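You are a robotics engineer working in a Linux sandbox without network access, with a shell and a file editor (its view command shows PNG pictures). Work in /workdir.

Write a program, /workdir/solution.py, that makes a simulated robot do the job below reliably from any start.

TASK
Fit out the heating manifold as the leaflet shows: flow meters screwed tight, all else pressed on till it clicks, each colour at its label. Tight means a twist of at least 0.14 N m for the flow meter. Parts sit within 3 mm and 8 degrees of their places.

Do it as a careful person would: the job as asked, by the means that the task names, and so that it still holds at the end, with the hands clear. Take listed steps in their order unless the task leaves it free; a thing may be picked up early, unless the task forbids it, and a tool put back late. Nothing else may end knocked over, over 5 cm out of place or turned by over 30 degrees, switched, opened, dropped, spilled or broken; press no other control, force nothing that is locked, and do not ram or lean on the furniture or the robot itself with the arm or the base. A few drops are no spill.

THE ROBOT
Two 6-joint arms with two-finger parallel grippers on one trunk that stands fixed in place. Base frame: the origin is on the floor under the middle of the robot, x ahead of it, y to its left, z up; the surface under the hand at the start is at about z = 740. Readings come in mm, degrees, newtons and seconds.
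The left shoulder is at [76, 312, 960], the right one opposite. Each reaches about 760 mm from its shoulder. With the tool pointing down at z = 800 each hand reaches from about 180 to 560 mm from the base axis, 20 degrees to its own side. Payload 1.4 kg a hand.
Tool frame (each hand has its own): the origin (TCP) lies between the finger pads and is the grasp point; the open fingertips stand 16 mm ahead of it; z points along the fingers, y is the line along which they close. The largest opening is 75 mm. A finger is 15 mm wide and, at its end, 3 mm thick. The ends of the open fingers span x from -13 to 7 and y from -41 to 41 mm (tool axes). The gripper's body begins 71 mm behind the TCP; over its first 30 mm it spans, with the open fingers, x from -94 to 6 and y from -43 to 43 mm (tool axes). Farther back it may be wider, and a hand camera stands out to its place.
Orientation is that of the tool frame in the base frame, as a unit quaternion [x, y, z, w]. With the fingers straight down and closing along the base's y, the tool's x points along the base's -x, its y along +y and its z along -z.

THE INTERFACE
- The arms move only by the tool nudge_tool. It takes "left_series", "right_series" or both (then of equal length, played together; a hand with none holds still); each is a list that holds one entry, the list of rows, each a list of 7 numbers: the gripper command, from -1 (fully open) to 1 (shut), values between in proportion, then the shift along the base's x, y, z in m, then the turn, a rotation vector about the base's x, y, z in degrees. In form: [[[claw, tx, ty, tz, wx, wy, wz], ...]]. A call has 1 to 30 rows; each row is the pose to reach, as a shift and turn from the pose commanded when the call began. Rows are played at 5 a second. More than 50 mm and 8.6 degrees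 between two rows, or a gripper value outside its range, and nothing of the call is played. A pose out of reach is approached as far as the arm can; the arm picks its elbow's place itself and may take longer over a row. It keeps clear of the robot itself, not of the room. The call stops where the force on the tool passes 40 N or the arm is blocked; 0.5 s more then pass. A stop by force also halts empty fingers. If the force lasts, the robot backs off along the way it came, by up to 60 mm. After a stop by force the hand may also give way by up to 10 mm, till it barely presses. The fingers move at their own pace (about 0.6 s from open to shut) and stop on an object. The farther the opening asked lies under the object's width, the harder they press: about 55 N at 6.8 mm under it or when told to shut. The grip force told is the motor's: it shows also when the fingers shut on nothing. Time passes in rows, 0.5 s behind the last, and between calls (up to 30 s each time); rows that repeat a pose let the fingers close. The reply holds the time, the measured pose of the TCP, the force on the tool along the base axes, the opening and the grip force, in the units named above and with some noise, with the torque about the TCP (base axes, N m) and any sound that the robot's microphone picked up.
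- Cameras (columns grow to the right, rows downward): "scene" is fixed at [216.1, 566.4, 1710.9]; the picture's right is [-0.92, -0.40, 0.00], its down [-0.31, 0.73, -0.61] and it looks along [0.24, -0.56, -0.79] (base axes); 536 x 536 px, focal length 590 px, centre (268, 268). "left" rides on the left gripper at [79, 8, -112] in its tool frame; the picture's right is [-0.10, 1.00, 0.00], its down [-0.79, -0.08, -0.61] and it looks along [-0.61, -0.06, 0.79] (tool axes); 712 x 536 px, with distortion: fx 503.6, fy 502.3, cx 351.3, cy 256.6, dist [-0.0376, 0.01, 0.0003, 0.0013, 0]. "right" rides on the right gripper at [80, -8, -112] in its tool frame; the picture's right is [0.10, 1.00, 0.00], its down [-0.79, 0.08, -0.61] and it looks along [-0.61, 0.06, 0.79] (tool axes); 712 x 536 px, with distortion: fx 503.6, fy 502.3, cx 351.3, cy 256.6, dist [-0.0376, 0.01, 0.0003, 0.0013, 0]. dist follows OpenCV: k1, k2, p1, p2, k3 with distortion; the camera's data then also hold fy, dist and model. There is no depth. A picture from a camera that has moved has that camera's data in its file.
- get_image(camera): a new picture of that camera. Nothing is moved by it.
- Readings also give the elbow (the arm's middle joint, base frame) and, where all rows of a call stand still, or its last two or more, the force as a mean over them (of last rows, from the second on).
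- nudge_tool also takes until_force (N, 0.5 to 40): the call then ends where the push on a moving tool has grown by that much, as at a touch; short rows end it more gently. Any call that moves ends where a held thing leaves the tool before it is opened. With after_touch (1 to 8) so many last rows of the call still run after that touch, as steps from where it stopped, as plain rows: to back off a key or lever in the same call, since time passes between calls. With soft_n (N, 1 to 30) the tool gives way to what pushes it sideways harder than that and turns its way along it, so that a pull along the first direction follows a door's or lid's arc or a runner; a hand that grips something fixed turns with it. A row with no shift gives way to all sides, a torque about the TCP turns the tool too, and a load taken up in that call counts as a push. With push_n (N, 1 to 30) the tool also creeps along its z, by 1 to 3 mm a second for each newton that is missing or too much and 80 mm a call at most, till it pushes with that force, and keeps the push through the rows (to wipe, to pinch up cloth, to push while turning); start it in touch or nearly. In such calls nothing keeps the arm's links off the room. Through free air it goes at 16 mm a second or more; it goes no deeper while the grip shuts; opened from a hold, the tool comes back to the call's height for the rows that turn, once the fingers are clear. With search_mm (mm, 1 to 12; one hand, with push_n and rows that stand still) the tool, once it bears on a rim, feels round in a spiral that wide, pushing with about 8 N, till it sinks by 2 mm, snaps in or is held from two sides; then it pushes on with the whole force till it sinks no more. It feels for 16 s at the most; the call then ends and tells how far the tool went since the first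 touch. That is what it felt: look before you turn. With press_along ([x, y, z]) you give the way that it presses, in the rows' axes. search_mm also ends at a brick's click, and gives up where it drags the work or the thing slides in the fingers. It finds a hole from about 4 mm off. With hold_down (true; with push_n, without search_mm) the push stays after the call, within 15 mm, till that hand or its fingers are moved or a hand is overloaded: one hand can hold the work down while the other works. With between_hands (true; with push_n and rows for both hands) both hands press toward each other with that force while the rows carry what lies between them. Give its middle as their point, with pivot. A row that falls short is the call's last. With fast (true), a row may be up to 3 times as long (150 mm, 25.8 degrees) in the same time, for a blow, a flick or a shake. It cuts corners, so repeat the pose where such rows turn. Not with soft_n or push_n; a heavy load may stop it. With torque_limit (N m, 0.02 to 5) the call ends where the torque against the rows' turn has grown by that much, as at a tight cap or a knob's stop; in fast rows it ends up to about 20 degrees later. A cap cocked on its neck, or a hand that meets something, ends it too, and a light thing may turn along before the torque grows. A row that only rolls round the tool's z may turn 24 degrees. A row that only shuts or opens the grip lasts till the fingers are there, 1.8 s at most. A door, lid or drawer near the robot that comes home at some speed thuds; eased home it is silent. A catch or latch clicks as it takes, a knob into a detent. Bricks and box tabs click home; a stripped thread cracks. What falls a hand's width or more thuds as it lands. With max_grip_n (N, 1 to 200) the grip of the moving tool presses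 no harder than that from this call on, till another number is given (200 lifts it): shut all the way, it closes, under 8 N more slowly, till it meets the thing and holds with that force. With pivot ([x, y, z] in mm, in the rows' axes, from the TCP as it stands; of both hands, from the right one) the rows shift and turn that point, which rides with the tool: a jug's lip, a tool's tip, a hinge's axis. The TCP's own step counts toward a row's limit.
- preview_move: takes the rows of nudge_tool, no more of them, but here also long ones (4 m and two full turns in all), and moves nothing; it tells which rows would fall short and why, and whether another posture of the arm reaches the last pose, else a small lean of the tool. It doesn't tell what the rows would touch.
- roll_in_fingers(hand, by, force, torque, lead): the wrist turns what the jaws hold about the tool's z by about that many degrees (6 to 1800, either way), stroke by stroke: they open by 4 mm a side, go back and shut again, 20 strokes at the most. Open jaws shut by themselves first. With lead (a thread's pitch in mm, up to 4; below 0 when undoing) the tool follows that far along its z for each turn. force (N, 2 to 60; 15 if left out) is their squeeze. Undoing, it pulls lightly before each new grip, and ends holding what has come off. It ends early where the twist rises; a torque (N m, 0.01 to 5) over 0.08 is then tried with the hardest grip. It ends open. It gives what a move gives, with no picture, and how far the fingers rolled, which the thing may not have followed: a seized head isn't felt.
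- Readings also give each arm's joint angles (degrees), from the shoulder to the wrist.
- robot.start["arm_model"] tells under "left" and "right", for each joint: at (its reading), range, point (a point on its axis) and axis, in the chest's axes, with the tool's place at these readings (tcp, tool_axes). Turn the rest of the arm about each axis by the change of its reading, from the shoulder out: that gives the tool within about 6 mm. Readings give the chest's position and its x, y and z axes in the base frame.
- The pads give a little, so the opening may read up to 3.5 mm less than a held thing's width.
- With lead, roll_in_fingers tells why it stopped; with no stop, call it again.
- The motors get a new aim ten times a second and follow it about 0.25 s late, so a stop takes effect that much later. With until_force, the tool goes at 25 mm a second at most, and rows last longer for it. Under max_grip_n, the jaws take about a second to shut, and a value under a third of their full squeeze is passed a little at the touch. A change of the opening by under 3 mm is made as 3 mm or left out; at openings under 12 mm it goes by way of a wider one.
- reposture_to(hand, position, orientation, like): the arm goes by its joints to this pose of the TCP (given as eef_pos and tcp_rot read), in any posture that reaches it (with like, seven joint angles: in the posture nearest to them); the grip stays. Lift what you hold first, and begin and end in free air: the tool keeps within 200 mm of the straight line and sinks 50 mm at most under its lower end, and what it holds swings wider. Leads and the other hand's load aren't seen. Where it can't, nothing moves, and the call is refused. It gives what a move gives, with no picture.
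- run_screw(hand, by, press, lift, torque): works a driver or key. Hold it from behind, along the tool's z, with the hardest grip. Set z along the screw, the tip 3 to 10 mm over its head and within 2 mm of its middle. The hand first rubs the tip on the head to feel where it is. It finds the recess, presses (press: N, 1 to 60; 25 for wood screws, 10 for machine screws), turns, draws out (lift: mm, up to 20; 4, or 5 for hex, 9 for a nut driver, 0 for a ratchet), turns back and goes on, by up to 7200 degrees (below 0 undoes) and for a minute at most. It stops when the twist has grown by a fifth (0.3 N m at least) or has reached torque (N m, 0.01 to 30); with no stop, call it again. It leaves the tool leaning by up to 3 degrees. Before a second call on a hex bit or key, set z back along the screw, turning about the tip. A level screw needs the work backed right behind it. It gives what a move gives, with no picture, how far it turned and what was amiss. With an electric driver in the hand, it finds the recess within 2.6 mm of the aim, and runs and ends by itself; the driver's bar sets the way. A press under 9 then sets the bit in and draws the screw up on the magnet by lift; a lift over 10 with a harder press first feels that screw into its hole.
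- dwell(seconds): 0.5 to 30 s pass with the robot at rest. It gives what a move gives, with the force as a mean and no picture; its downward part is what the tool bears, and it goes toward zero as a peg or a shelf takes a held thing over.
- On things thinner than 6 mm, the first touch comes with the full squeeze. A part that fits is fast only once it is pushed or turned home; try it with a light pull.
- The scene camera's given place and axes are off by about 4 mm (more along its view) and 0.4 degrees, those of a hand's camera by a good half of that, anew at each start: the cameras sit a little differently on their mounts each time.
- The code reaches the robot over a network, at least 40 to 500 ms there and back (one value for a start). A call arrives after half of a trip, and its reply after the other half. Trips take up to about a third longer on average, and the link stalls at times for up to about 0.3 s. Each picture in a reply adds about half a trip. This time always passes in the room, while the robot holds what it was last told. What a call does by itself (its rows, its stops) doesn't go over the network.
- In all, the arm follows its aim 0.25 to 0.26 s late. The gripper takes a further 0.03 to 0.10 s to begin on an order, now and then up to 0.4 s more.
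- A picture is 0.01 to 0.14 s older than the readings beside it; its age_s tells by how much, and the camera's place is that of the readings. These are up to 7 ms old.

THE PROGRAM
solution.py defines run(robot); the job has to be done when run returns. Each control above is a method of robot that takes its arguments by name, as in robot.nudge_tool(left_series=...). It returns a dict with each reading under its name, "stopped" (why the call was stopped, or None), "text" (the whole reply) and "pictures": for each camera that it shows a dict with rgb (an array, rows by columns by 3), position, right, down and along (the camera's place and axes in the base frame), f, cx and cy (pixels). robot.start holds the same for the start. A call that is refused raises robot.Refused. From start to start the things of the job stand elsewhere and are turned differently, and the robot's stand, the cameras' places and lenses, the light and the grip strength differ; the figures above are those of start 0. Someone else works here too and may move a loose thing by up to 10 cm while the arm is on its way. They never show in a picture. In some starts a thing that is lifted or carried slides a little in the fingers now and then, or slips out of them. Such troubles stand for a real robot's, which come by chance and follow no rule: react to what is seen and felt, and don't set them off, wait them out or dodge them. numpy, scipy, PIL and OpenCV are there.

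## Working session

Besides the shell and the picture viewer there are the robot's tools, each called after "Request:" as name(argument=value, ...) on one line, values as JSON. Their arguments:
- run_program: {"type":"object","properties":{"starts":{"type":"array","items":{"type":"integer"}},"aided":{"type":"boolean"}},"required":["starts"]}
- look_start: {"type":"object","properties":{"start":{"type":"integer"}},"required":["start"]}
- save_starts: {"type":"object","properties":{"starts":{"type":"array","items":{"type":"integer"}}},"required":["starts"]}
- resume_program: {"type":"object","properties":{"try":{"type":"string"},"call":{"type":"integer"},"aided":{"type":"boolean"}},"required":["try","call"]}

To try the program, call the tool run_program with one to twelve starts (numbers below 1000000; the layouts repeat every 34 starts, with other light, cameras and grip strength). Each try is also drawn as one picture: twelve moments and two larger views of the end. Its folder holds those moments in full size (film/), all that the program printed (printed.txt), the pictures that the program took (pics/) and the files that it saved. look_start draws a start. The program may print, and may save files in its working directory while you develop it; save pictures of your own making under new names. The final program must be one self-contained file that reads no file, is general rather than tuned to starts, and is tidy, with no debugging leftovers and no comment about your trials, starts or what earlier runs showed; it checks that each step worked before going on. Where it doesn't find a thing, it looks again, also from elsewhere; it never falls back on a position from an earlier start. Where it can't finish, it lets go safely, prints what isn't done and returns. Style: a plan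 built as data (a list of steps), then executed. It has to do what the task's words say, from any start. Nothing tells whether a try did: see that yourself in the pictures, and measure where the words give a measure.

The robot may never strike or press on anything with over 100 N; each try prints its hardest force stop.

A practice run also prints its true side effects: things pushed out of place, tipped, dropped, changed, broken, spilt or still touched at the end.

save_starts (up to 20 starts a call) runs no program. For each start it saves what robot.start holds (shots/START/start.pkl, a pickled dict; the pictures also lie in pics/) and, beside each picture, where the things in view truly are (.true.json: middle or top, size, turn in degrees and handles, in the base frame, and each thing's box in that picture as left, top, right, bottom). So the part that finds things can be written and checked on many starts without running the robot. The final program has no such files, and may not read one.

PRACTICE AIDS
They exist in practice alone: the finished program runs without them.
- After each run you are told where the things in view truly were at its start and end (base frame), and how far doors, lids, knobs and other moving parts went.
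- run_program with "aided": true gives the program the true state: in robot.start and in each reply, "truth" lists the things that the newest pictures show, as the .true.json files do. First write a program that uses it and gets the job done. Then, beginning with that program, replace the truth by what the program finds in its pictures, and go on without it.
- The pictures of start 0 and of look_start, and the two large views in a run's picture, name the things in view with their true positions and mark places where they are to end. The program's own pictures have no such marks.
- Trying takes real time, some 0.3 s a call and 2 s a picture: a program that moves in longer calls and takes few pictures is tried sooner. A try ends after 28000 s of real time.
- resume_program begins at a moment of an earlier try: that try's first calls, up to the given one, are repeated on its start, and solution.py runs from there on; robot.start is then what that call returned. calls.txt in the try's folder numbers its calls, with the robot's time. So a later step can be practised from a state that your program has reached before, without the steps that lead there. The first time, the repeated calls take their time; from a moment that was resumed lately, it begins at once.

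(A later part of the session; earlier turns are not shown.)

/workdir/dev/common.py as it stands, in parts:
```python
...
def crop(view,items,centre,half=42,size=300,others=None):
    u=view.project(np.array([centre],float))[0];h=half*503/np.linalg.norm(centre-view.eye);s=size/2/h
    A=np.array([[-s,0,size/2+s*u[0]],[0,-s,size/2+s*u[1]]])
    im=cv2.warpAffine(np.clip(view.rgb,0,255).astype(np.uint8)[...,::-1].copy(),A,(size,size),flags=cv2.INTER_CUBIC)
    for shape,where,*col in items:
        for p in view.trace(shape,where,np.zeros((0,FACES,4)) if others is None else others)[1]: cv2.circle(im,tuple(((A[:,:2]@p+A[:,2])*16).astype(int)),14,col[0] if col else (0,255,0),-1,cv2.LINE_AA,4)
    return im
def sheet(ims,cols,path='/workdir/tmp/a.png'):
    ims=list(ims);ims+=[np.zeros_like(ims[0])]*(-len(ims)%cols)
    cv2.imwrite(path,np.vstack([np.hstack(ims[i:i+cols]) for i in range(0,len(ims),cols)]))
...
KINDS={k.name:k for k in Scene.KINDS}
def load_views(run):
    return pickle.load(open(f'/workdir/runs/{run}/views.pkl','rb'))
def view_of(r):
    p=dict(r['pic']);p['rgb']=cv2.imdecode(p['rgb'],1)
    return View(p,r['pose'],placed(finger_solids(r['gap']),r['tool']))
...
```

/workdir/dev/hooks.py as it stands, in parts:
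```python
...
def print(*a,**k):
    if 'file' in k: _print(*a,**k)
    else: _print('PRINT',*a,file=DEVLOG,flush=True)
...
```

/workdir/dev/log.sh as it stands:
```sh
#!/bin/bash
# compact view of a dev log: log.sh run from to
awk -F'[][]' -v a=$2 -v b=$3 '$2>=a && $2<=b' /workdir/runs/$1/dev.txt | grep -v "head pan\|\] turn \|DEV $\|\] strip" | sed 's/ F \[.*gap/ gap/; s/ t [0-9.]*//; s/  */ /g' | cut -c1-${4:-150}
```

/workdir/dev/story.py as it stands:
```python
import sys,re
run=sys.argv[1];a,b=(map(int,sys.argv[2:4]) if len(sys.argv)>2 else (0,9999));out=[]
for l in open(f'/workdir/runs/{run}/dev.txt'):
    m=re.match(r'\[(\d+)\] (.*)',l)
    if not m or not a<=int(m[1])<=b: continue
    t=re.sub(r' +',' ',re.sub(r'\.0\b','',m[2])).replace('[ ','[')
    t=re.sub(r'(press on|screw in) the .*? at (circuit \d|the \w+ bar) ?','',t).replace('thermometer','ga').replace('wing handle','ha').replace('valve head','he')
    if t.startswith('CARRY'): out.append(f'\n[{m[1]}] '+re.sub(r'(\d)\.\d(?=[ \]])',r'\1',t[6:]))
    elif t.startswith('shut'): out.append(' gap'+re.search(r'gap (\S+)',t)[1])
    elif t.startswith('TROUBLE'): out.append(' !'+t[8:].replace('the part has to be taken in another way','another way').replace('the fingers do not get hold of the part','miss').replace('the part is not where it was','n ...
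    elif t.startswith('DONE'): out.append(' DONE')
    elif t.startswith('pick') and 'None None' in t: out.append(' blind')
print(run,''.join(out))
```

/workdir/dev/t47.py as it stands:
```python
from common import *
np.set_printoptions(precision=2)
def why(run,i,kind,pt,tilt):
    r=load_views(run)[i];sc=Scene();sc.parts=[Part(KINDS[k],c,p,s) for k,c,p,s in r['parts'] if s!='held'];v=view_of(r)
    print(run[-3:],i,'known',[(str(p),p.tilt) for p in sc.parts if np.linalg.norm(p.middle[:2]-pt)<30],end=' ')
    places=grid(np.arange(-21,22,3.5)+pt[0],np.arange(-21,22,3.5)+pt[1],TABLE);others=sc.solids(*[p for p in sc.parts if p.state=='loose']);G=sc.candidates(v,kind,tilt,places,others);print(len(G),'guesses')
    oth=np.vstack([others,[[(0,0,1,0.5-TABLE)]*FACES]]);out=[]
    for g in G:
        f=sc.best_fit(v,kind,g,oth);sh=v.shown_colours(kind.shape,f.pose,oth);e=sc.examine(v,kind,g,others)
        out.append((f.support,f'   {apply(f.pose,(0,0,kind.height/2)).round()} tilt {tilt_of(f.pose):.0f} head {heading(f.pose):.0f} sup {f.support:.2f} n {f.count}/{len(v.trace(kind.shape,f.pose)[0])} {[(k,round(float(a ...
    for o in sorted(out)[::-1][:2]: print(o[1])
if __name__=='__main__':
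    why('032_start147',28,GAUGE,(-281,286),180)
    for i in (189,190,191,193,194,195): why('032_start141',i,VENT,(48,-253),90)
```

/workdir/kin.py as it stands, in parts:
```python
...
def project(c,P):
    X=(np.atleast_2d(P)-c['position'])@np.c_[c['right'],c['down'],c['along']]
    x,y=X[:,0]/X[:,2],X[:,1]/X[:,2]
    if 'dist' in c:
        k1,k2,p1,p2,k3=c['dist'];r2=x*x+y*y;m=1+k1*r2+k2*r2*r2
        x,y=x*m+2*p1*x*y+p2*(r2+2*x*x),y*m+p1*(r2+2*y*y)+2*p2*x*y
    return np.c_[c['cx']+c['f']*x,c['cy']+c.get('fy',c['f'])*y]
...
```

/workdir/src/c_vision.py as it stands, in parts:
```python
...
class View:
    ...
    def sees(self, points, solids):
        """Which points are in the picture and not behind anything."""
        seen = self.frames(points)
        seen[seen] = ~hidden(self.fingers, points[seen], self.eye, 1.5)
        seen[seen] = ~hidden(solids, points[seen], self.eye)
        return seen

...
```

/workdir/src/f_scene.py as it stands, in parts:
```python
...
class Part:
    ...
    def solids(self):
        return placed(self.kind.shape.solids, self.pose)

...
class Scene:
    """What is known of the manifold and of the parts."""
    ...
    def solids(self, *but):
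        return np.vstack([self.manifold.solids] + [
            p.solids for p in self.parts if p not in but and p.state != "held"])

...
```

Request:
run_program(starts=[262,263,264,265,266,267,268,270,271,272,273,274])

```text
start 262: the program ran to its end; ended at 2270 s after 1009 calls; force stops 0; side effects: none; picture: runs/036_start262/film.png
truly, at the start (base frame, mm): flow meter middle [353.0, 328.0, 777.0], turned -124.0 degrees; flow meter middle [456.0, 258.0, 777.0], turned -124.0 degrees; flow meter middle [507.0, 224.0, 777.0], turned -124.0 degrees; lock collar middle [373.0, -190.0, 750.0], turned -116.0 degrees; lock collar middle [501.0, -330.0, 750.0], turned -122.0 degrees; lock collar middle [705.0, -207.0, 750.0], turned -112.0 degrees; lock collar middle [703.0, -282.0, 750.0], turned -120.0 degrees; valve head middle [582.0, -403.0, 766.0], turned -88.0 degrees; valve head middle [364.0, -332.0, 766.0], turned -92.0 degrees; valve head middle [689.0, -391.0, 766.0], turned -116.0 degrees; valve head middle [423.0, -365.0, 766.0], turned -83.0 degrees; pipe thermometer middle [387.0, 378.0, 759.0], turned -124.0 degrees; pipe thermometer middle [438.0, 343.0, 759.0], turned -124.0 degrees; wing handle middle [528.0, -472.0, 752.0], turned -116.0 degrees; wing handle middle [525.0, -399.0, 752.0], turned -105.0 degrees; air vent middle [490.0, 308.0, 775.0], turned -124.0 degrees
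truly, at the end (base frame, mm): flow meter middle [485.0, -160.0, 834.0], turned 139.0 degrees; flow meter middle [485.0, 5.0, 834.0], turned -161.0 degrees; flow meter middle [485.0, -105.0, 834.0], turned -169.0 degrees; flow meter middle [485.0, -50.0, 834.0], turned -162.0 degrees; lock collar middle [485.0, 5.0, 824.0], turned -93.0 degrees; lock collar middle [485.0, -50.0, 824.0], turned -70.0 degrees; lock collar middle [485.0, -160.0, 824.0], turned -126.0 degrees; lock collar middle [485.0, -105.0, 824.0], turned -112.0 degrees; valve head middle [585.0, 5.0, 864.0], turned -50.0 degrees; valve head middle [585.0, -50.0, 864.0], turned -39.0 degrees; valve head middle [585.0, -105.0, 864.0], turned -63.0 degrees; valve head middle [585.0, -160.0, 864.0], turned -30.0 degrees; pipe thermometer middle [485.0, 65.0, 816.0], turned -91.0 degrees; pipe thermometer middle [585.0, 65.0, 852.0], turned -90.0 degrees; wing handle middle [485.0, 125.0, 818.0], turned -90.0 degrees; wing handle middle [585.0, 125.0, 854.0], turned -90.0 degrees
The manifold is fitted out.

start 263: the program ran to its end; ended at 2361 s after 1026 calls; force stops 0; side effects: none; picture: runs/036_start263/film.png
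truly, at the start (base frame, mm): flow meter middle [392.0, 286.0, 777.0], turned -103.0 degrees; flow meter middle [453.0, 273.0, 777.0], turned -103.0 degrees; flow meter middle [513.0, 259.0, 777.0], turned -103.0 degrees; flow meter middle [574.0, 245.0, 777.0], turned -103.0 degrees; lock collar middle [447.0, -289.0, 750.0], turned -97.0 degrees; lock collar middle [505.0, -287.0, 750.0], turned -89.0 degrees; lock collar middle [584.0, -304.0, 750.0], turned -72.0 degrees; lock collar middle [708.0, -288.0, 750.0], turned -79.0 degrees; valve head middle [563.0, -373.0, 766.0], turned -104.0 degrees; valve head middle [393.0, -417.0, 766.0], turned -100.0 degrees; valve head middle [770.0, -282.0, 766.0], turned -82.0 degrees; valve head middle [496.0, -401.0, 766.0], turned -82.0 degrees; pipe thermometer middle [405.0, 345.0, 759.0], turned -103.0 degrees; pipe thermometer middle [466.0, 331.0, 759.0], turned -103.0 degrees; wing handle middle [494.0, -521.0, 752.0], turned -92.0 degrees; wing handle middle [657.0, -422.0, 752.0], turned -110.0 degrees
truly, at the end (base frame, mm): flow meter middle [485.0, 5.0, 834.0], turned -155.0 degrees; flow meter middle [485.0, -105.0, 834.0], turned -170.0 degrees; flow meter middle [485.0, -160.0, 834.0], turned -156.0 degrees; flow meter middle [485.0, -50.0, 834.0], turned -156.0 degrees; lock collar middle [485.0, 5.0, 824.0], turned -65.0 degrees; lock collar middle [485.0, -50.0, 824.0], turned 15.0 degrees; lock collar middle [485.0, -105.0, 824.0], turned -124.0 degrees; lock collar middle [485.0, -160.0, 824.0], turned -62.0 degrees; valve head middle [585.0, 5.0, 864.0], turned -67.0 degrees; valve head middle [585.0, -50.0, 864.0], turned -32.0 degrees; valve head middle [585.0, -105.0, 864.0], turned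 -34.0 degrees; valve head middle [585.0, -160.0, 864.0], turned -22.0 degrees; pipe thermometer middle [485.0, 65.0, 817.0], turned -91.0 degrees; pipe thermometer middle [585.0, 65.0, 853.0], turned -90.0 degrees; wing handle middle [485.0, 125.0, 818.0], turned 90.0 degrees; wing handle middle [585.0, 125.0, 854.0], turned 89.0 degrees
The manifold is fitted out.

start 264: the program ran to its end; ended at 2448 s after 1033 calls; force stops 0; side effects: none; picture: runs/036_start264/film.png
truly, at the start (base frame, mm): flow meter middle [384.0, 261.0, 777.0], turned -79.0 degrees; flow meter middle [445.0, 273.0, 777.0], turned -79.0 degrees; flow meter middle [506.0, 285.0, 777.0], turned -79.0 degrees; flow meter middle [567.0, 296.0, 777.0], turned -79.0 degrees; lock collar middle [402.0, -289.0, 750.0], turned -103.0 degrees; lock collar middle [485.0, -318.0, 750.0], turned -109.0 degrees; lock collar middle [572.0, -293.0, 750.0], turned -102.0 degrees; lock collar middle [657.0, -356.0, 750.0], turned -112.0 degrees; valve head middle [564.0, -379.0, 766.0], turned -97.0 degrees; valve head middle [324.0, -253.0, 766.0], turned -84.0 degrees; valve head middle [727.0, -404.0, 766.0], turned -57.0 degrees; valve head middle [377.0, -373.0, 766.0], turned -85.0 degrees; pipe thermometer middle [373.0, 320.0, 759.0], turned -79.0 degrees; pipe thermometer middle [433.0, 332.0, 759.0], turned -79.0 degrees; wing handle middle [480.0, -478.0, 752.0], turned -110.0 degrees; wing handle middle [463.0, -384.0, 752.0], turned -101.0 degrees
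truly, at the end (base frame, mm): flow meter middle [485.0, -50.0, 834.0], turned -113.0 degrees; flow meter middle [485.0, -160.0, 834.0], turned -144.0 degrees; flow meter middle [485.0, -105.0, 834.0], turned -131.0 degrees; flow meter middle [485.0, 5.0, 834.0], turned -130.0 degrees; lock collar middle [485.0, 5.0, 824.0], turned -56.0 degrees; lock collar middle [485.0, -50.0, 824.0], turned -40.0 degrees; lock collar middle [485.0, -160.0, 824.0], turned -27.0 degrees; lock collar middle [485.0, -105.0, 824.0], turned -97.0 degrees; valve head middle [585.0, 5.0, 864.0], turned -60.0 degrees; valve head middle [585.0, -50.0, 864.0], turned -99.0 degrees; valve head middle [585.0, -105.0, 864.0], turned -12.0 degrees; valve head middle [585.0, -160.0, 864.0], turned -24.0 degrees; pipe thermometer middle [485.0, 65.0, 816.0], turned -91.0 degrees; pipe thermometer middle [585.0, 65.0, 853.0], turned -88.0 degrees; wing handle middle [485.0, 125.0, 818.0], turned -90.0 degrees; wing handle middle [585.0, 125.0, 854.0], turned 90.0 degrees
The manifold is fitted out.

start 265: the program ran to its end; ended at 2377 s after 1037 calls; force stops 0; side effects: none; picture: runs/036_start265/film.png
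truly, at the start (base frame, mm): flow meter middle [355.0, 225.0, 777.0], turned -78.0 degrees; flow meter middle [415.0, 238.0, 777.0], turned -78.0 degrees; flow meter middle [476.0, 251.0, 777.0], turned -78.0 degrees; flow meter middle [536.0, 264.0, 777.0], turned -78.0 degrees; lock collar middle [325.0, -195.0, 750.0], turned -83.0 degrees; lock collar middle [472.0, -297.0, 750.0], turned -78.0 degrees; lock collar middle [555.0, -307.0, 750.0], turned -104.0 degrees; lock collar middle [514.0, -371.0, 750.0], turned -52.0 degrees; valve head middle [591.0, -379.0, 766.0], turned -99.0 degrees; valve head middle [355.0, -392.0, 766.0], turned -74.0 degrees; valve head middle [736.0, -261.0, 766.0], turned -95.0 degrees; valve head middle [438.0, -373.0, 766.0], turned -71.0 degrees; pipe thermometer middle [342.0, 283.0, 759.0], turned -78.0 degrees; pipe thermometer middle [403.0, 296.0, 759.0], turned -78.0 degrees; wing handle middle [532.0, -449.0, 752.0], turned -95.0 degrees; wing handle middle [672.0, -504.0, 752.0], turned -63.0 degrees
truly, at the end (base frame, mm): flow meter middle [485.0, -50.0, 834.0], turned -109.0 degrees; flow meter middle [485.0, -105.0, 834.0], turned -125.0 degrees; flow meter middle [485.0, 5.0, 834.0], turned -123.0 degrees; flow meter middle [485.0, -160.0, 834.0], turned -153.0 degrees; lock collar middle [485.0, 5.0, 824.0], turned -61.0 degrees; lock collar middle [485.0, -105.0, 824.0], turned -18.0 degrees; lock collar middle [485.0, -160.0, 824.0], turned -29.0 degrees; lock collar middle [485.0, -50.0, 824.0], turned 9.0 degrees; valve head middle [585.0, 5.0, 864.0], turned -62.0 degrees; valve head middle [585.0, -50.0, 864.0], turned -14.0 degrees; valve head middle [585.0, -105.0, 864.0], turned -51.0 degrees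; valve head middle [585.0, -160.0, 864.0], turned -18.0 degrees; pipe thermometer middle [485.0, 65.0, 817.0], turned -90.0 degrees; pipe thermometer middle [585.0, 65.0, 853.0], turned -89.0 degrees; wing handle middle [485.0, 125.0, 818.0], turned 90.0 degrees; wing handle middle [585.0, 125.0, 854.0], turned 90.0 degrees
The manifold is fitted out.

start 266: the program ran to its end; ended at 2548 s after 975 calls; force stops 0; side effects: none; picture: runs/036_start266/film.png
truly, at the start (base frame, mm): flow meter middle [419.0, 236.0, 777.0], turned -83.0 degrees; flow meter middle [481.0, 244.0, 777.0], turned -83.0 degrees; flow meter middle [542.0, 252.0, 777.0], turned -83.0 degrees; flow meter middle [604.0, 260.0, 777.0], turned -83.0 degrees; lock collar middle [397.0, -234.0, 750.0], turned -97.0 degrees; lock collar middle [509.0, -293.0, 750.0], turned -81.0 degrees; lock collar middle [576.0, -295.0, 750.0], turned -79.0 degrees; lock collar middle [654.0, -289.0, 750.0], turned -78.0 degrees; valve head middle [585.0, -379.0, 766.0], turned -98.0 degrees; valve head middle [357.0, -297.0, 766.0], turned -68.0 degrees; valve head middle [669.0, -409.0, 766.0], turned -93.0 degrees; valve head middle [461.0, -395.0, 766.0], turned -113.0 degrees; pipe thermometer middle [411.0, 295.0, 759.0], turned -83.0 degrees; pipe thermometer middle [473.0, 303.0, 759.0], turned -83.0 degrees; wing handle middle [453.0, -477.0, 752.0], turned -98.0 degrees; wing handle middle [561.0, -494.0, 752.0], turned -73.0 degrees
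truly, at the end (base frame, mm): flow meter middle [485.0, -105.0, 834.0], turned -144.0 degrees; flow meter middle [485.0, 5.0, 834.0], turned -128.0 degrees; flow meter middle [485.0, -50.0, 834.0], turned -121.0 degrees; flow meter middle [485.0, -160.0, 834.0], turned -135.0 degrees; lock collar middle [485.0, 5.0, 824.0], turned -66.0 degrees; lock collar middle [485.0, -50.0, 824.0], turned 2.0 degrees; lock collar middle [485.0, -105.0, 824.0], turned 55.0 degrees; lock collar middle [485.0, -160.0, 824.0], turned -40.0 degrees; valve head middle [585.0, 5.0, 864.0], turned -61.0 degrees; valve head middle [585.0, -50.0, 864.0], turned -54.0 degrees; valve head middle [585.0, -105.0, 864.0], turned -40.0 degrees; valve head middle [585.0, -160.0, 864.0], turned -53.0 degrees; pipe thermometer middle [485.0, 65.0, 817.0], turned -89.0 degrees; pipe thermometer middle [585.0, 65.0, 853.0], turned -90.0 degrees; wing handle middle [485.0, 125.0, 818.0], turned 91.0 degrees; wing handle middle [585.0, 125.0, 854.0], turned 89.0 degrees
The manifold is fitted out.

start 267: the program ran to its end; ended at 2332 s after 1019 calls; force stops 0; side effects: none; picture: runs/036_start267/film.png
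truly, at the start (base frame, mm): flow meter middle [385.0, 222.0, 777.0], turned -88.0 degrees; flow meter middle [447.0, 224.0, 777.0], turned -88.0 degrees; flow meter middle [509.0, 226.0, 777.0], turned -88.0 degrees; flow meter middle [571.0, 229.0, 777.0], turned -88.0 degrees; lock collar middle [388.0, -276.0, 750.0], turned -90.0 degrees; lock collar middle [515.0, -291.0, 750.0], turned -96.0 degrees; lock collar middle [458.0, -315.0, 750.0], turned -115.0 degrees; lock collar middle [677.0, -255.0, 750.0], turned -102.0 degrees; valve head middle [578.0, -370.0, 766.0], turned -67.0 degrees; valve head middle [383.0, -403.0, 766.0], turned -113.0 degrees; valve head middle [700.0, -397.0, 766.0], turned -123.0 degrees; valve head middle [504.0, -379.0, 766.0], turned -110.0 degrees; pipe thermometer middle [383.0, 281.0, 759.0], turned -88.0 degrees; pipe thermometer middle [445.0, 284.0, 759.0], turned -88.0 degrees; wing handle middle [470.0, -509.0, 752.0], turned -99.0 degrees; wing handle middle [542.0, -483.0, 752.0], turned -103.0 degrees
truly, at the end (base frame, mm): flow meter middle [485.0, -50.0, 834.0], turned -135.0 degrees; flow meter middle [485.0, -160.0, 834.0], turned -140.0 degrees; flow meter middle [485.0, 5.0, 834.0], turned -117.0 degrees; flow meter middle [485.0, -105.0, 834.0], turned -130.0 degrees; lock collar middle [485.0, -50.0, 824.0], turned -45.0 degrees; lock collar middle [485.0, -105.0, 824.0], turned -66.0 degrees; lock collar middle [485.0, 5.0, 824.0], turned -69.0 degrees; lock collar middle [485.0, -160.0, 824.0], turned -88.0 degrees; valve head middle [585.0, 5.0, 864.0], turned -29.0 degrees; valve head middle [585.0, -50.0, 864.0], turned -53.0 degrees; valve head middle [585.0, -105.0, 864.0], turned -78.0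 degrees; valve head middle [585.0, -160.0, 864.0], turned -57.0 degrees; pipe thermometer middle [485.0, 65.0, 817.0], turned -90.0 degrees; pipe thermometer middle [585.0, 65.0, 852.0], turned -89.0 degrees; wing handle middle [485.0, 125.0, 818.0], turned -90.0 degrees; wing handle middle [585.0, 125.0, 854.0], turned -91.0 degrees
The manifold is fitted out.

start 268: the program ran to its end; ended at 2520 s after 963 calls; force stops 0; side effects: none; picture: runs/036_start268/film.png
truly, at the start (base frame, mm): flow meter middle [382.0, 238.0, 777.0], turned -64.0 degrees; flow meter middle [438.0, 265.0, 777.0], turned -64.0 degrees; flow meter middle [493.0, 292.0, 777.0], turned -64.0 degrees; flow meter middle [549.0, 319.0, 777.0], turned -64.0 degrees; lock collar middle [299.0, -261.0, 750.0], turned -55.0 degrees; lock collar middle [410.0, -288.0, 750.0], turned -84.0 degrees; lock collar middle [672.0, -240.0, 750.0], turned -91.0 degrees; lock collar middle [612.0, -338.0, 750.0], turned -96.0 degrees; valve head middle [581.0, -404.0, 766.0], turned -105.0 degrees; valve head middle [376.0, -376.0, 766.0], turned -60.0 degrees; valve head middle [694.0, -337.0, 766.0], turned -90.0 degrees; valve head middle [506.0, -381.0, 766.0], turned -91.0 degrees; pipe thermometer middle [356.0, 292.0, 759.0], turned -64.0 degrees; pipe thermometer middle [412.0, 319.0, 759.0], turned -64.0 degrees; wing handle middle [400.0, -481.0, 752.0], turned -96.0 degrees; wing handle middle [572.0, -477.0, 752.0], turned -129.0 degrees
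truly, at the end (base frame, mm): flow meter middle [485.0, -50.0, 834.0], turned -122.0 degrees; flow meter middle [485.0, 5.0, 834.0], turned -92.0 degrees; flow meter middle [485.0, -160.0, 834.0], turned -101.0 degrees; flow meter middle [485.0, -105.0, 834.0], turned -146.0 degrees; lock collar middle [485.0, -50.0, 824.0], turned -48.0 degrees; lock collar middle [485.0, 5.0, 824.0], turned -39.0 degrees; lock collar middle [485.0, -160.0, 824.0], turned -85.0 degrees; lock collar middle [485.0, -105.0, 824.0], turned -73.0 degrees; valve head middle [585.0, 5.0, 864.0], turned -60.0 degrees; valve head middle [585.0, -50.0, 864.0], turned 1.0 degrees; valve head middle [585.0, -105.0, 864.0], turned -45.0 degrees; valve head middle [585.0, -160.0, 864.0], turned -38.0 degrees; pipe thermometer middle [485.0, 65.0, 816.0], turned -90.0 degrees; pipe thermometer middle [585.0, 65.0, 853.0], turned -90.0 degrees; wing handle middle [485.0, 125.0, 818.0], turned 90.0 degrees; wing handle middle [585.0, 125.0, 854.0], turned -90.0 degrees
The manifold is fitted out.

start 270: the program ran to its end; ended at 2290 s after 1018 calls; force stops 0; side effects: none; picture: runs/036_start270/film.png
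truly, at the start (base frame, mm): flow meter middle [454.0, 226.0, 777.0], turned -88.0 degrees; flow meter middle [516.0, 229.0, 777.0], turned -88.0 degrees; flow meter middle [578.0, 232.0, 777.0], turned -88.0 degrees; flow meter middle [640.0, 234.0, 777.0], turned -88.0 degrees; lock collar middle [391.0, -210.0, 750.0], turned -75.0 degrees; lock collar middle [434.0, -322.0, 750.0], turned -83.0 degrees; lock collar middle [520.0, -298.0, 750.0], turned -86.0 degrees; lock collar middle [643.0, -329.0, 750.0], turned -50.0 degrees; valve head middle [562.0, -359.0, 766.0], turned -93.0 degrees; valve head middle [307.0, -333.0, 766.0], turned -70.0 degrees; valve head middle [721.0, -383.0, 766.0], turned -128.0 degrees; valve head middle [464.0, -402.0, 766.0], turned -118.0 degrees; pipe thermometer middle [451.0, 286.0, 759.0], turned -88.0 degrees; pipe thermometer middle [513.0, 289.0, 759.0], turned -88.0 degrees; wing handle middle [378.0, -368.0, 752.0], turned -69.0 degrees; wing handle middle [453.0, -479.0, 752.0], turned -94.0 degrees
truly, at the end (base frame, mm): flow meter middle [485.0, -160.0, 834.0], turned -139.0 degrees; flow meter middle [485.0, -50.0, 834.0], turned -124.0 degrees; flow meter middle [485.0, 5.0, 834.0], turned -132.0 degrees; flow meter middle [485.0, -105.0, 834.0], turned -147.0 degrees; lock collar middle [485.0, 5.0, 824.0], turned -45.0 degrees; lock collar middle [485.0, -50.0, 824.0], turned -15.0 degrees; lock collar middle [485.0, -105.0, 824.0], turned 12.0 degrees; lock collar middle [485.0, -160.0, 824.0], turned -35.0 degrees; valve head middle [585.0, 5.0, 864.0], turned -55.0 degrees; valve head middle [228.0, -380.0, 761.0], turned -61.0 degrees; valve head middle [721.0, -383.0, 766.0], turned -128.0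 degrees; valve head middle [464.0, -402.0, 766.0], turned -118.0 degrees; pipe thermometer middle [451.0, 286.0, 759.0], turned -87.0 degrees; pipe thermometer middle [513.0, 289.0, 759.0], turned -87.0 degrees; wing handle middle [378.0, -368.0, 752.0], turned -69.0 degrees; wing handle middle [453.0, -479.0, 752.0], turned -94.0 degrees
Stopped: gave up trying to press on the yellow valve head at circuit 2.
Not done: press on the yellow valve head at circuit 2; press on the purple valve head at circuit 3; press on the orange valve head at circuit 4; press

start 271: the program ran to its end; ended at 2491 s after 1015 calls; force stops 0; side effects: none; picture: runs/036_start271/film.png
truly, at the start (base frame, mm): flow meter middle [393.0, 284.0, 777.0], turned -102.0 degrees; flow meter middle [453.0, 271.0, 777.0], turned -102.0 degrees; flow meter middle [514.0, 258.0, 777.0], turned -102.0 degrees; flow meter middle [575.0, 245.0, 777.0], turned -102.0 degrees; lock collar middle [334.0, -213.0, 750.0], turned -91.0 degrees; lock collar middle [508.0, -290.0, 750.0], turned -81.0 degrees; lock collar middle [586.0, -300.0, 750.0], turned -85.0 degrees; lock collar middle [699.0, -301.0, 750.0], turned -65.0 degrees; valve head middle [576.0, -407.0, 766.0], turned -93.0 degrees; valve head middle [353.0, -284.0, 766.0], turned -116.0 degrees; valve head middle [692.0, -409.0, 766.0], turned -104.0 degrees; valve head middle [456.0, -371.0, 766.0], turned -62.0 degrees; pipe thermometer middle [405.0, 343.0, 759.0], turned -102.0 degrees; pipe thermometer middle [466.0, 330.0, 759.0], turned -102.0 degrees; wing handle middle [517.0, -447.0, 752.0], turned -87.0 degrees; wing handle middle [623.0, -373.0, 752.0], turned -83.0 degrees
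truly, at the end (base frame, mm): flow meter middle [485.0, -50.0, 834.0], turned -159.0 degrees; flow meter middle [485.0, -105.0, 834.0], turned -163.0 degrees; flow meter middle [485.0, -160.0, 834.0], turned -158.0 degrees; flow meter middle [485.0, 5.0, 834.0], turned -132.0 degrees; lock collar middle [485.0, 5.0, 824.0], turned -68.0 degrees; lock collar middle [485.0, -50.0, 824.0], turned 9.0 degrees; lock collar middle [485.0, -105.0, 824.0], turned 28.0 degrees; lock collar middle [485.0, -160.0, 824.0], turned -50.0 degrees; valve head middle [585.0, 5.0, 864.0], turned -48.0 degrees; valve head middle [585.0, -50.0, 864.0], turned -101.0 degrees; valve head middle [585.0, -105.0, 864.0], turned -52.0 degrees; valve head middle [585.0, -160.0, 865.0], turned -9.0 degrees; pipe thermometer middle [485.0, 65.0, 817.0], turned -91.0 degrees; pipe thermometer middle [585.0, 65.0, 853.0], turned -89.0 degrees; wing handle middle [485.0, 125.0, 818.0], turned 90.0 degrees; wing handle middle [585.0, 125.0, 854.0], turned -91.0 degrees
The manifold is fitted out.

start 272: the program ran to its end; ended at 2464 s after 1023 calls; force stops 0; side effects: none; picture: runs/036_start272/film.png
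truly, at the start (base frame, mm): flow meter middle [422.0, 259.0, 777.0], turned -80.0 degrees; flow meter middle [483.0, 270.0, 777.0], turned -80.0 degrees; flow meter middle [544.0, 280.0, 777.0], turned -80.0 degrees; flow meter middle [606.0, 291.0, 777.0], turned -80.0 degrees; lock collar middle [400.0, -180.0, 750.0], turned -90.0 degrees; lock collar middle [424.0, -331.0, 750.0], turned -72.0 degrees; lock collar middle [683.0, -230.0, 750.0], turned -86.0 degrees; lock collar middle [538.0, -306.0, 750.0], turned -100.0 degrees; valve head middle [583.0, -385.0, 766.0], turned -91.0 degrees; valve head middle [334.0, -349.0, 766.0], turned -51.0 degrees; valve head middle [752.0, -348.0, 766.0], turned -75.0 degrees; valve head middle [515.0, -382.0, 766.0], turned -92.0 degrees; pipe thermometer middle [412.0, 319.0, 759.0], turned -80.0 degrees; pipe thermometer middle [473.0, 329.0, 759.0], turned -80.0 degrees; wing handle middle [464.0, -430.0, 752.0], turned -82.0 degrees; wing handle middle [513.0, -481.0, 752.0], turned -79.0 degrees
truly, at the end (base frame, mm): flow meter middle [485.0, 5.0, 834.0], turned -126.0 degrees; flow meter middle [485.0, -160.0, 834.0], turned -147.0 degrees; flow meter middle [485.0, -105.0, 834.0], turned -133.0 degrees; flow meter middle [485.0, -50.0, 834.0], turned -140.0 degrees; lock collar middle [485.0, -50.0, 824.0], turned -58.0 degrees; lock collar middle [485.0, 5.0, 824.0], turned -20.0 degrees; lock collar middle [485.0, -160.0, 824.0], turned -86.0 degrees; lock collar middle [485.0, -105.0, 824.0], turned -85.0 degrees; valve head middle [585.0, 5.0, 864.0], turned -52.0 degrees; valve head middle [585.0, -50.0, 864.0], turned 32.0 degrees; valve head middle [585.0, -105.0, 864.0], turned -23.0 degrees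; valve head middle [585.0, -160.0, 864.0], turned -39.0 degrees; pipe thermometer middle [485.0, 65.0, 817.0], turned -91.0 degrees; pipe thermometer middle [585.0, 65.0, 853.0], turned -88.0 degrees; wing handle middle [485.0, 125.0, 818.0], turned 90.0 degrees; wing handle middle [585.0, 125.0, 854.0], turned 89.0 degrees
The manifold is fitted out.

start 273: the program ran to its end; ended at 2419 s after 1020 calls; force stops 0; side effects: none; picture: runs/036_start273/film.png
truly, at the start (base frame, mm): flow meter middle [393.0, 236.0, 777.0], turned -85.0 degrees; flow meter middle [455.0, 242.0, 777.0], turned -85.0 degrees; flow meter middle [516.0, 248.0, 777.0], turned -85.0 degrees; flow meter middle [578.0, 253.0, 777.0], turned -85.0 degrees; lock collar middle [292.0, -206.0, 750.0], turned -122.0 degrees; lock collar middle [500.0, -304.0, 750.0], turned -64.0 degrees; lock collar middle [586.0, -301.0, 750.0], turned -104.0 degrees; lock collar middle [641.0, -330.0, 750.0], turned -93.0 degrees; valve head middle [574.0, -386.0, 766.0], turned -78.0 degrees; valve head middle [378.0, -403.0, 766.0], turned -102.0 degrees; valve head middle [688.0, -400.0, 766.0], turned -60.0 degrees; valve head middle [496.0, -374.0, 766.0], turned -66.0 degrees; pipe thermometer middle [387.0, 296.0, 759.0], turned -85.0 degrees; pipe thermometer middle [449.0, 302.0, 759.0], turned -85.0 degrees; wing handle middle [471.0, -465.0, 752.0], turned -79.0 degrees; wing handle middle [574.0, -483.0, 752.0], turned -123.0 degrees
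truly, at the end (base frame, mm): flow meter middle [485.0, -160.0, 834.0], turned -145.0 degrees; flow meter middle [485.0, 5.0, 834.0], turned -115.0 degrees; flow meter middle [485.0, -50.0, 834.0], turned -137.0 degrees; flow meter middle [485.0, -105.0, 834.0], turned -131.0 degrees; lock collar middle [485.0, 5.0, 824.0], turned -91.0 degrees; lock collar middle [485.0, -50.0, 824.0], turned 34.0 degrees; lock collar middle [485.0, -160.0, 824.0], turned -150.0 degrees; lock collar middle [485.0, -105.0, 824.0], turned -86.0 degrees; valve head middle [585.0, 5.0, 864.0], turned -41.0 degrees; valve head middle [585.0, -50.0, 864.0], turned -42.0 degrees; valve head middle [585.0, -105.0, 864.0], turned -7.0 degrees; valve head middle [585.0, -160.0, 864.0], turned -12.0 degrees; pipe thermometer middle [485.0, 65.0, 817.0], turned -87.0 degrees; pipe thermometer middle [585.0, 65.0, 853.0], turned -89.0 degrees; wing handle middle [485.0, 125.0, 818.0], turned 90.0 degrees; wing handle middle [585.0, 125.0, 854.0], turned -90.0 degrees
The manifold is fitted out.

start 274: the program ran to its end; ended at 2174 s after 984 calls; force stops 0; side effects: none; picture: runs/036_start274/film.png
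truly, at the start (base frame, mm): flow meter middle [377.0, 252.0, 777.0], turned -84.0 degrees; flow meter middle [439.0, 259.0, 777.0], turned -84.0 degrees; flow meter middle [501.0, 266.0, 777.0], turned -84.0 degrees; flow meter middle [562.0, 273.0, 777.0], turned -84.0 degrees; lock collar middle [315.0, -196.0, 750.0], turned -87.0 degrees; lock collar middle [493.0, -316.0, 750.0], turned -84.0 degrees; lock collar middle [558.0, -288.0, 750.0], turned -111.0 degrees; lock collar middle [658.0, -349.0, 750.0], turned -91.0 degrees; valve head middle [572.0, -375.0, 766.0], turned -72.0 degrees; valve head middle [373.0, -260.0, 766.0], turned -85.0 degrees; valve head middle [735.0, -394.0, 766.0], turned -102.0 degrees; valve head middle [414.0, -370.0, 766.0], turned -112.0 degrees; pipe thermometer middle [371.0, 311.0, 759.0], turned -84.0 degrees; pipe thermometer middle [432.0, 318.0, 759.0], turned -84.0 degrees; wing handle middle [487.0, -397.0, 752.0], turned -99.0 degrees; wing handle middle [602.0, -468.0, 752.0], turned -127.0 degrees
truly, at the end (base frame, mm): flow meter middle [485.0, 5.0, 834.0], turned -121.0 degrees; flow meter middle [485.0, -50.0, 834.0], turned -127.0 degrees; flow meter middle [485.0, -160.0, 834.0], turned -98.0 degrees; flow meter middle [485.0, -105.0, 834.0], turned -143.0 degrees; lock collar middle [485.0, -50.0, 824.0], turned -64.0 degrees; lock collar middle [485.0, 5.0, 824.0], turned -39.0 degrees; lock collar middle [485.0, -160.0, 824.0], turned -148.0 degrees; lock collar middle [485.0, -105.0, 824.0], turned -76.0 degrees; valve head middle [585.0, 5.0, 864.0], turned -35.0 degrees; valve head middle [585.0, -50.0, 864.0], turned -47.0 degrees; valve head middle [585.0, -105.0, 864.0], turned -57.0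 degrees; valve head middle [585.0, -160.0, 864.0], turned -59.0 degrees; pipe thermometer middle [485.0, 65.0, 816.0], turned -90.0 degrees; pipe thermometer middle [585.0, 65.0, 853.0], turned -87.0 degrees; wing handle middle [485.0, 125.0, 818.0], turned 90.0 degrees; wing handle middle [585.0, 125.0, 854.0], turned -91.0 degrees
The manifold is fitted out.
```

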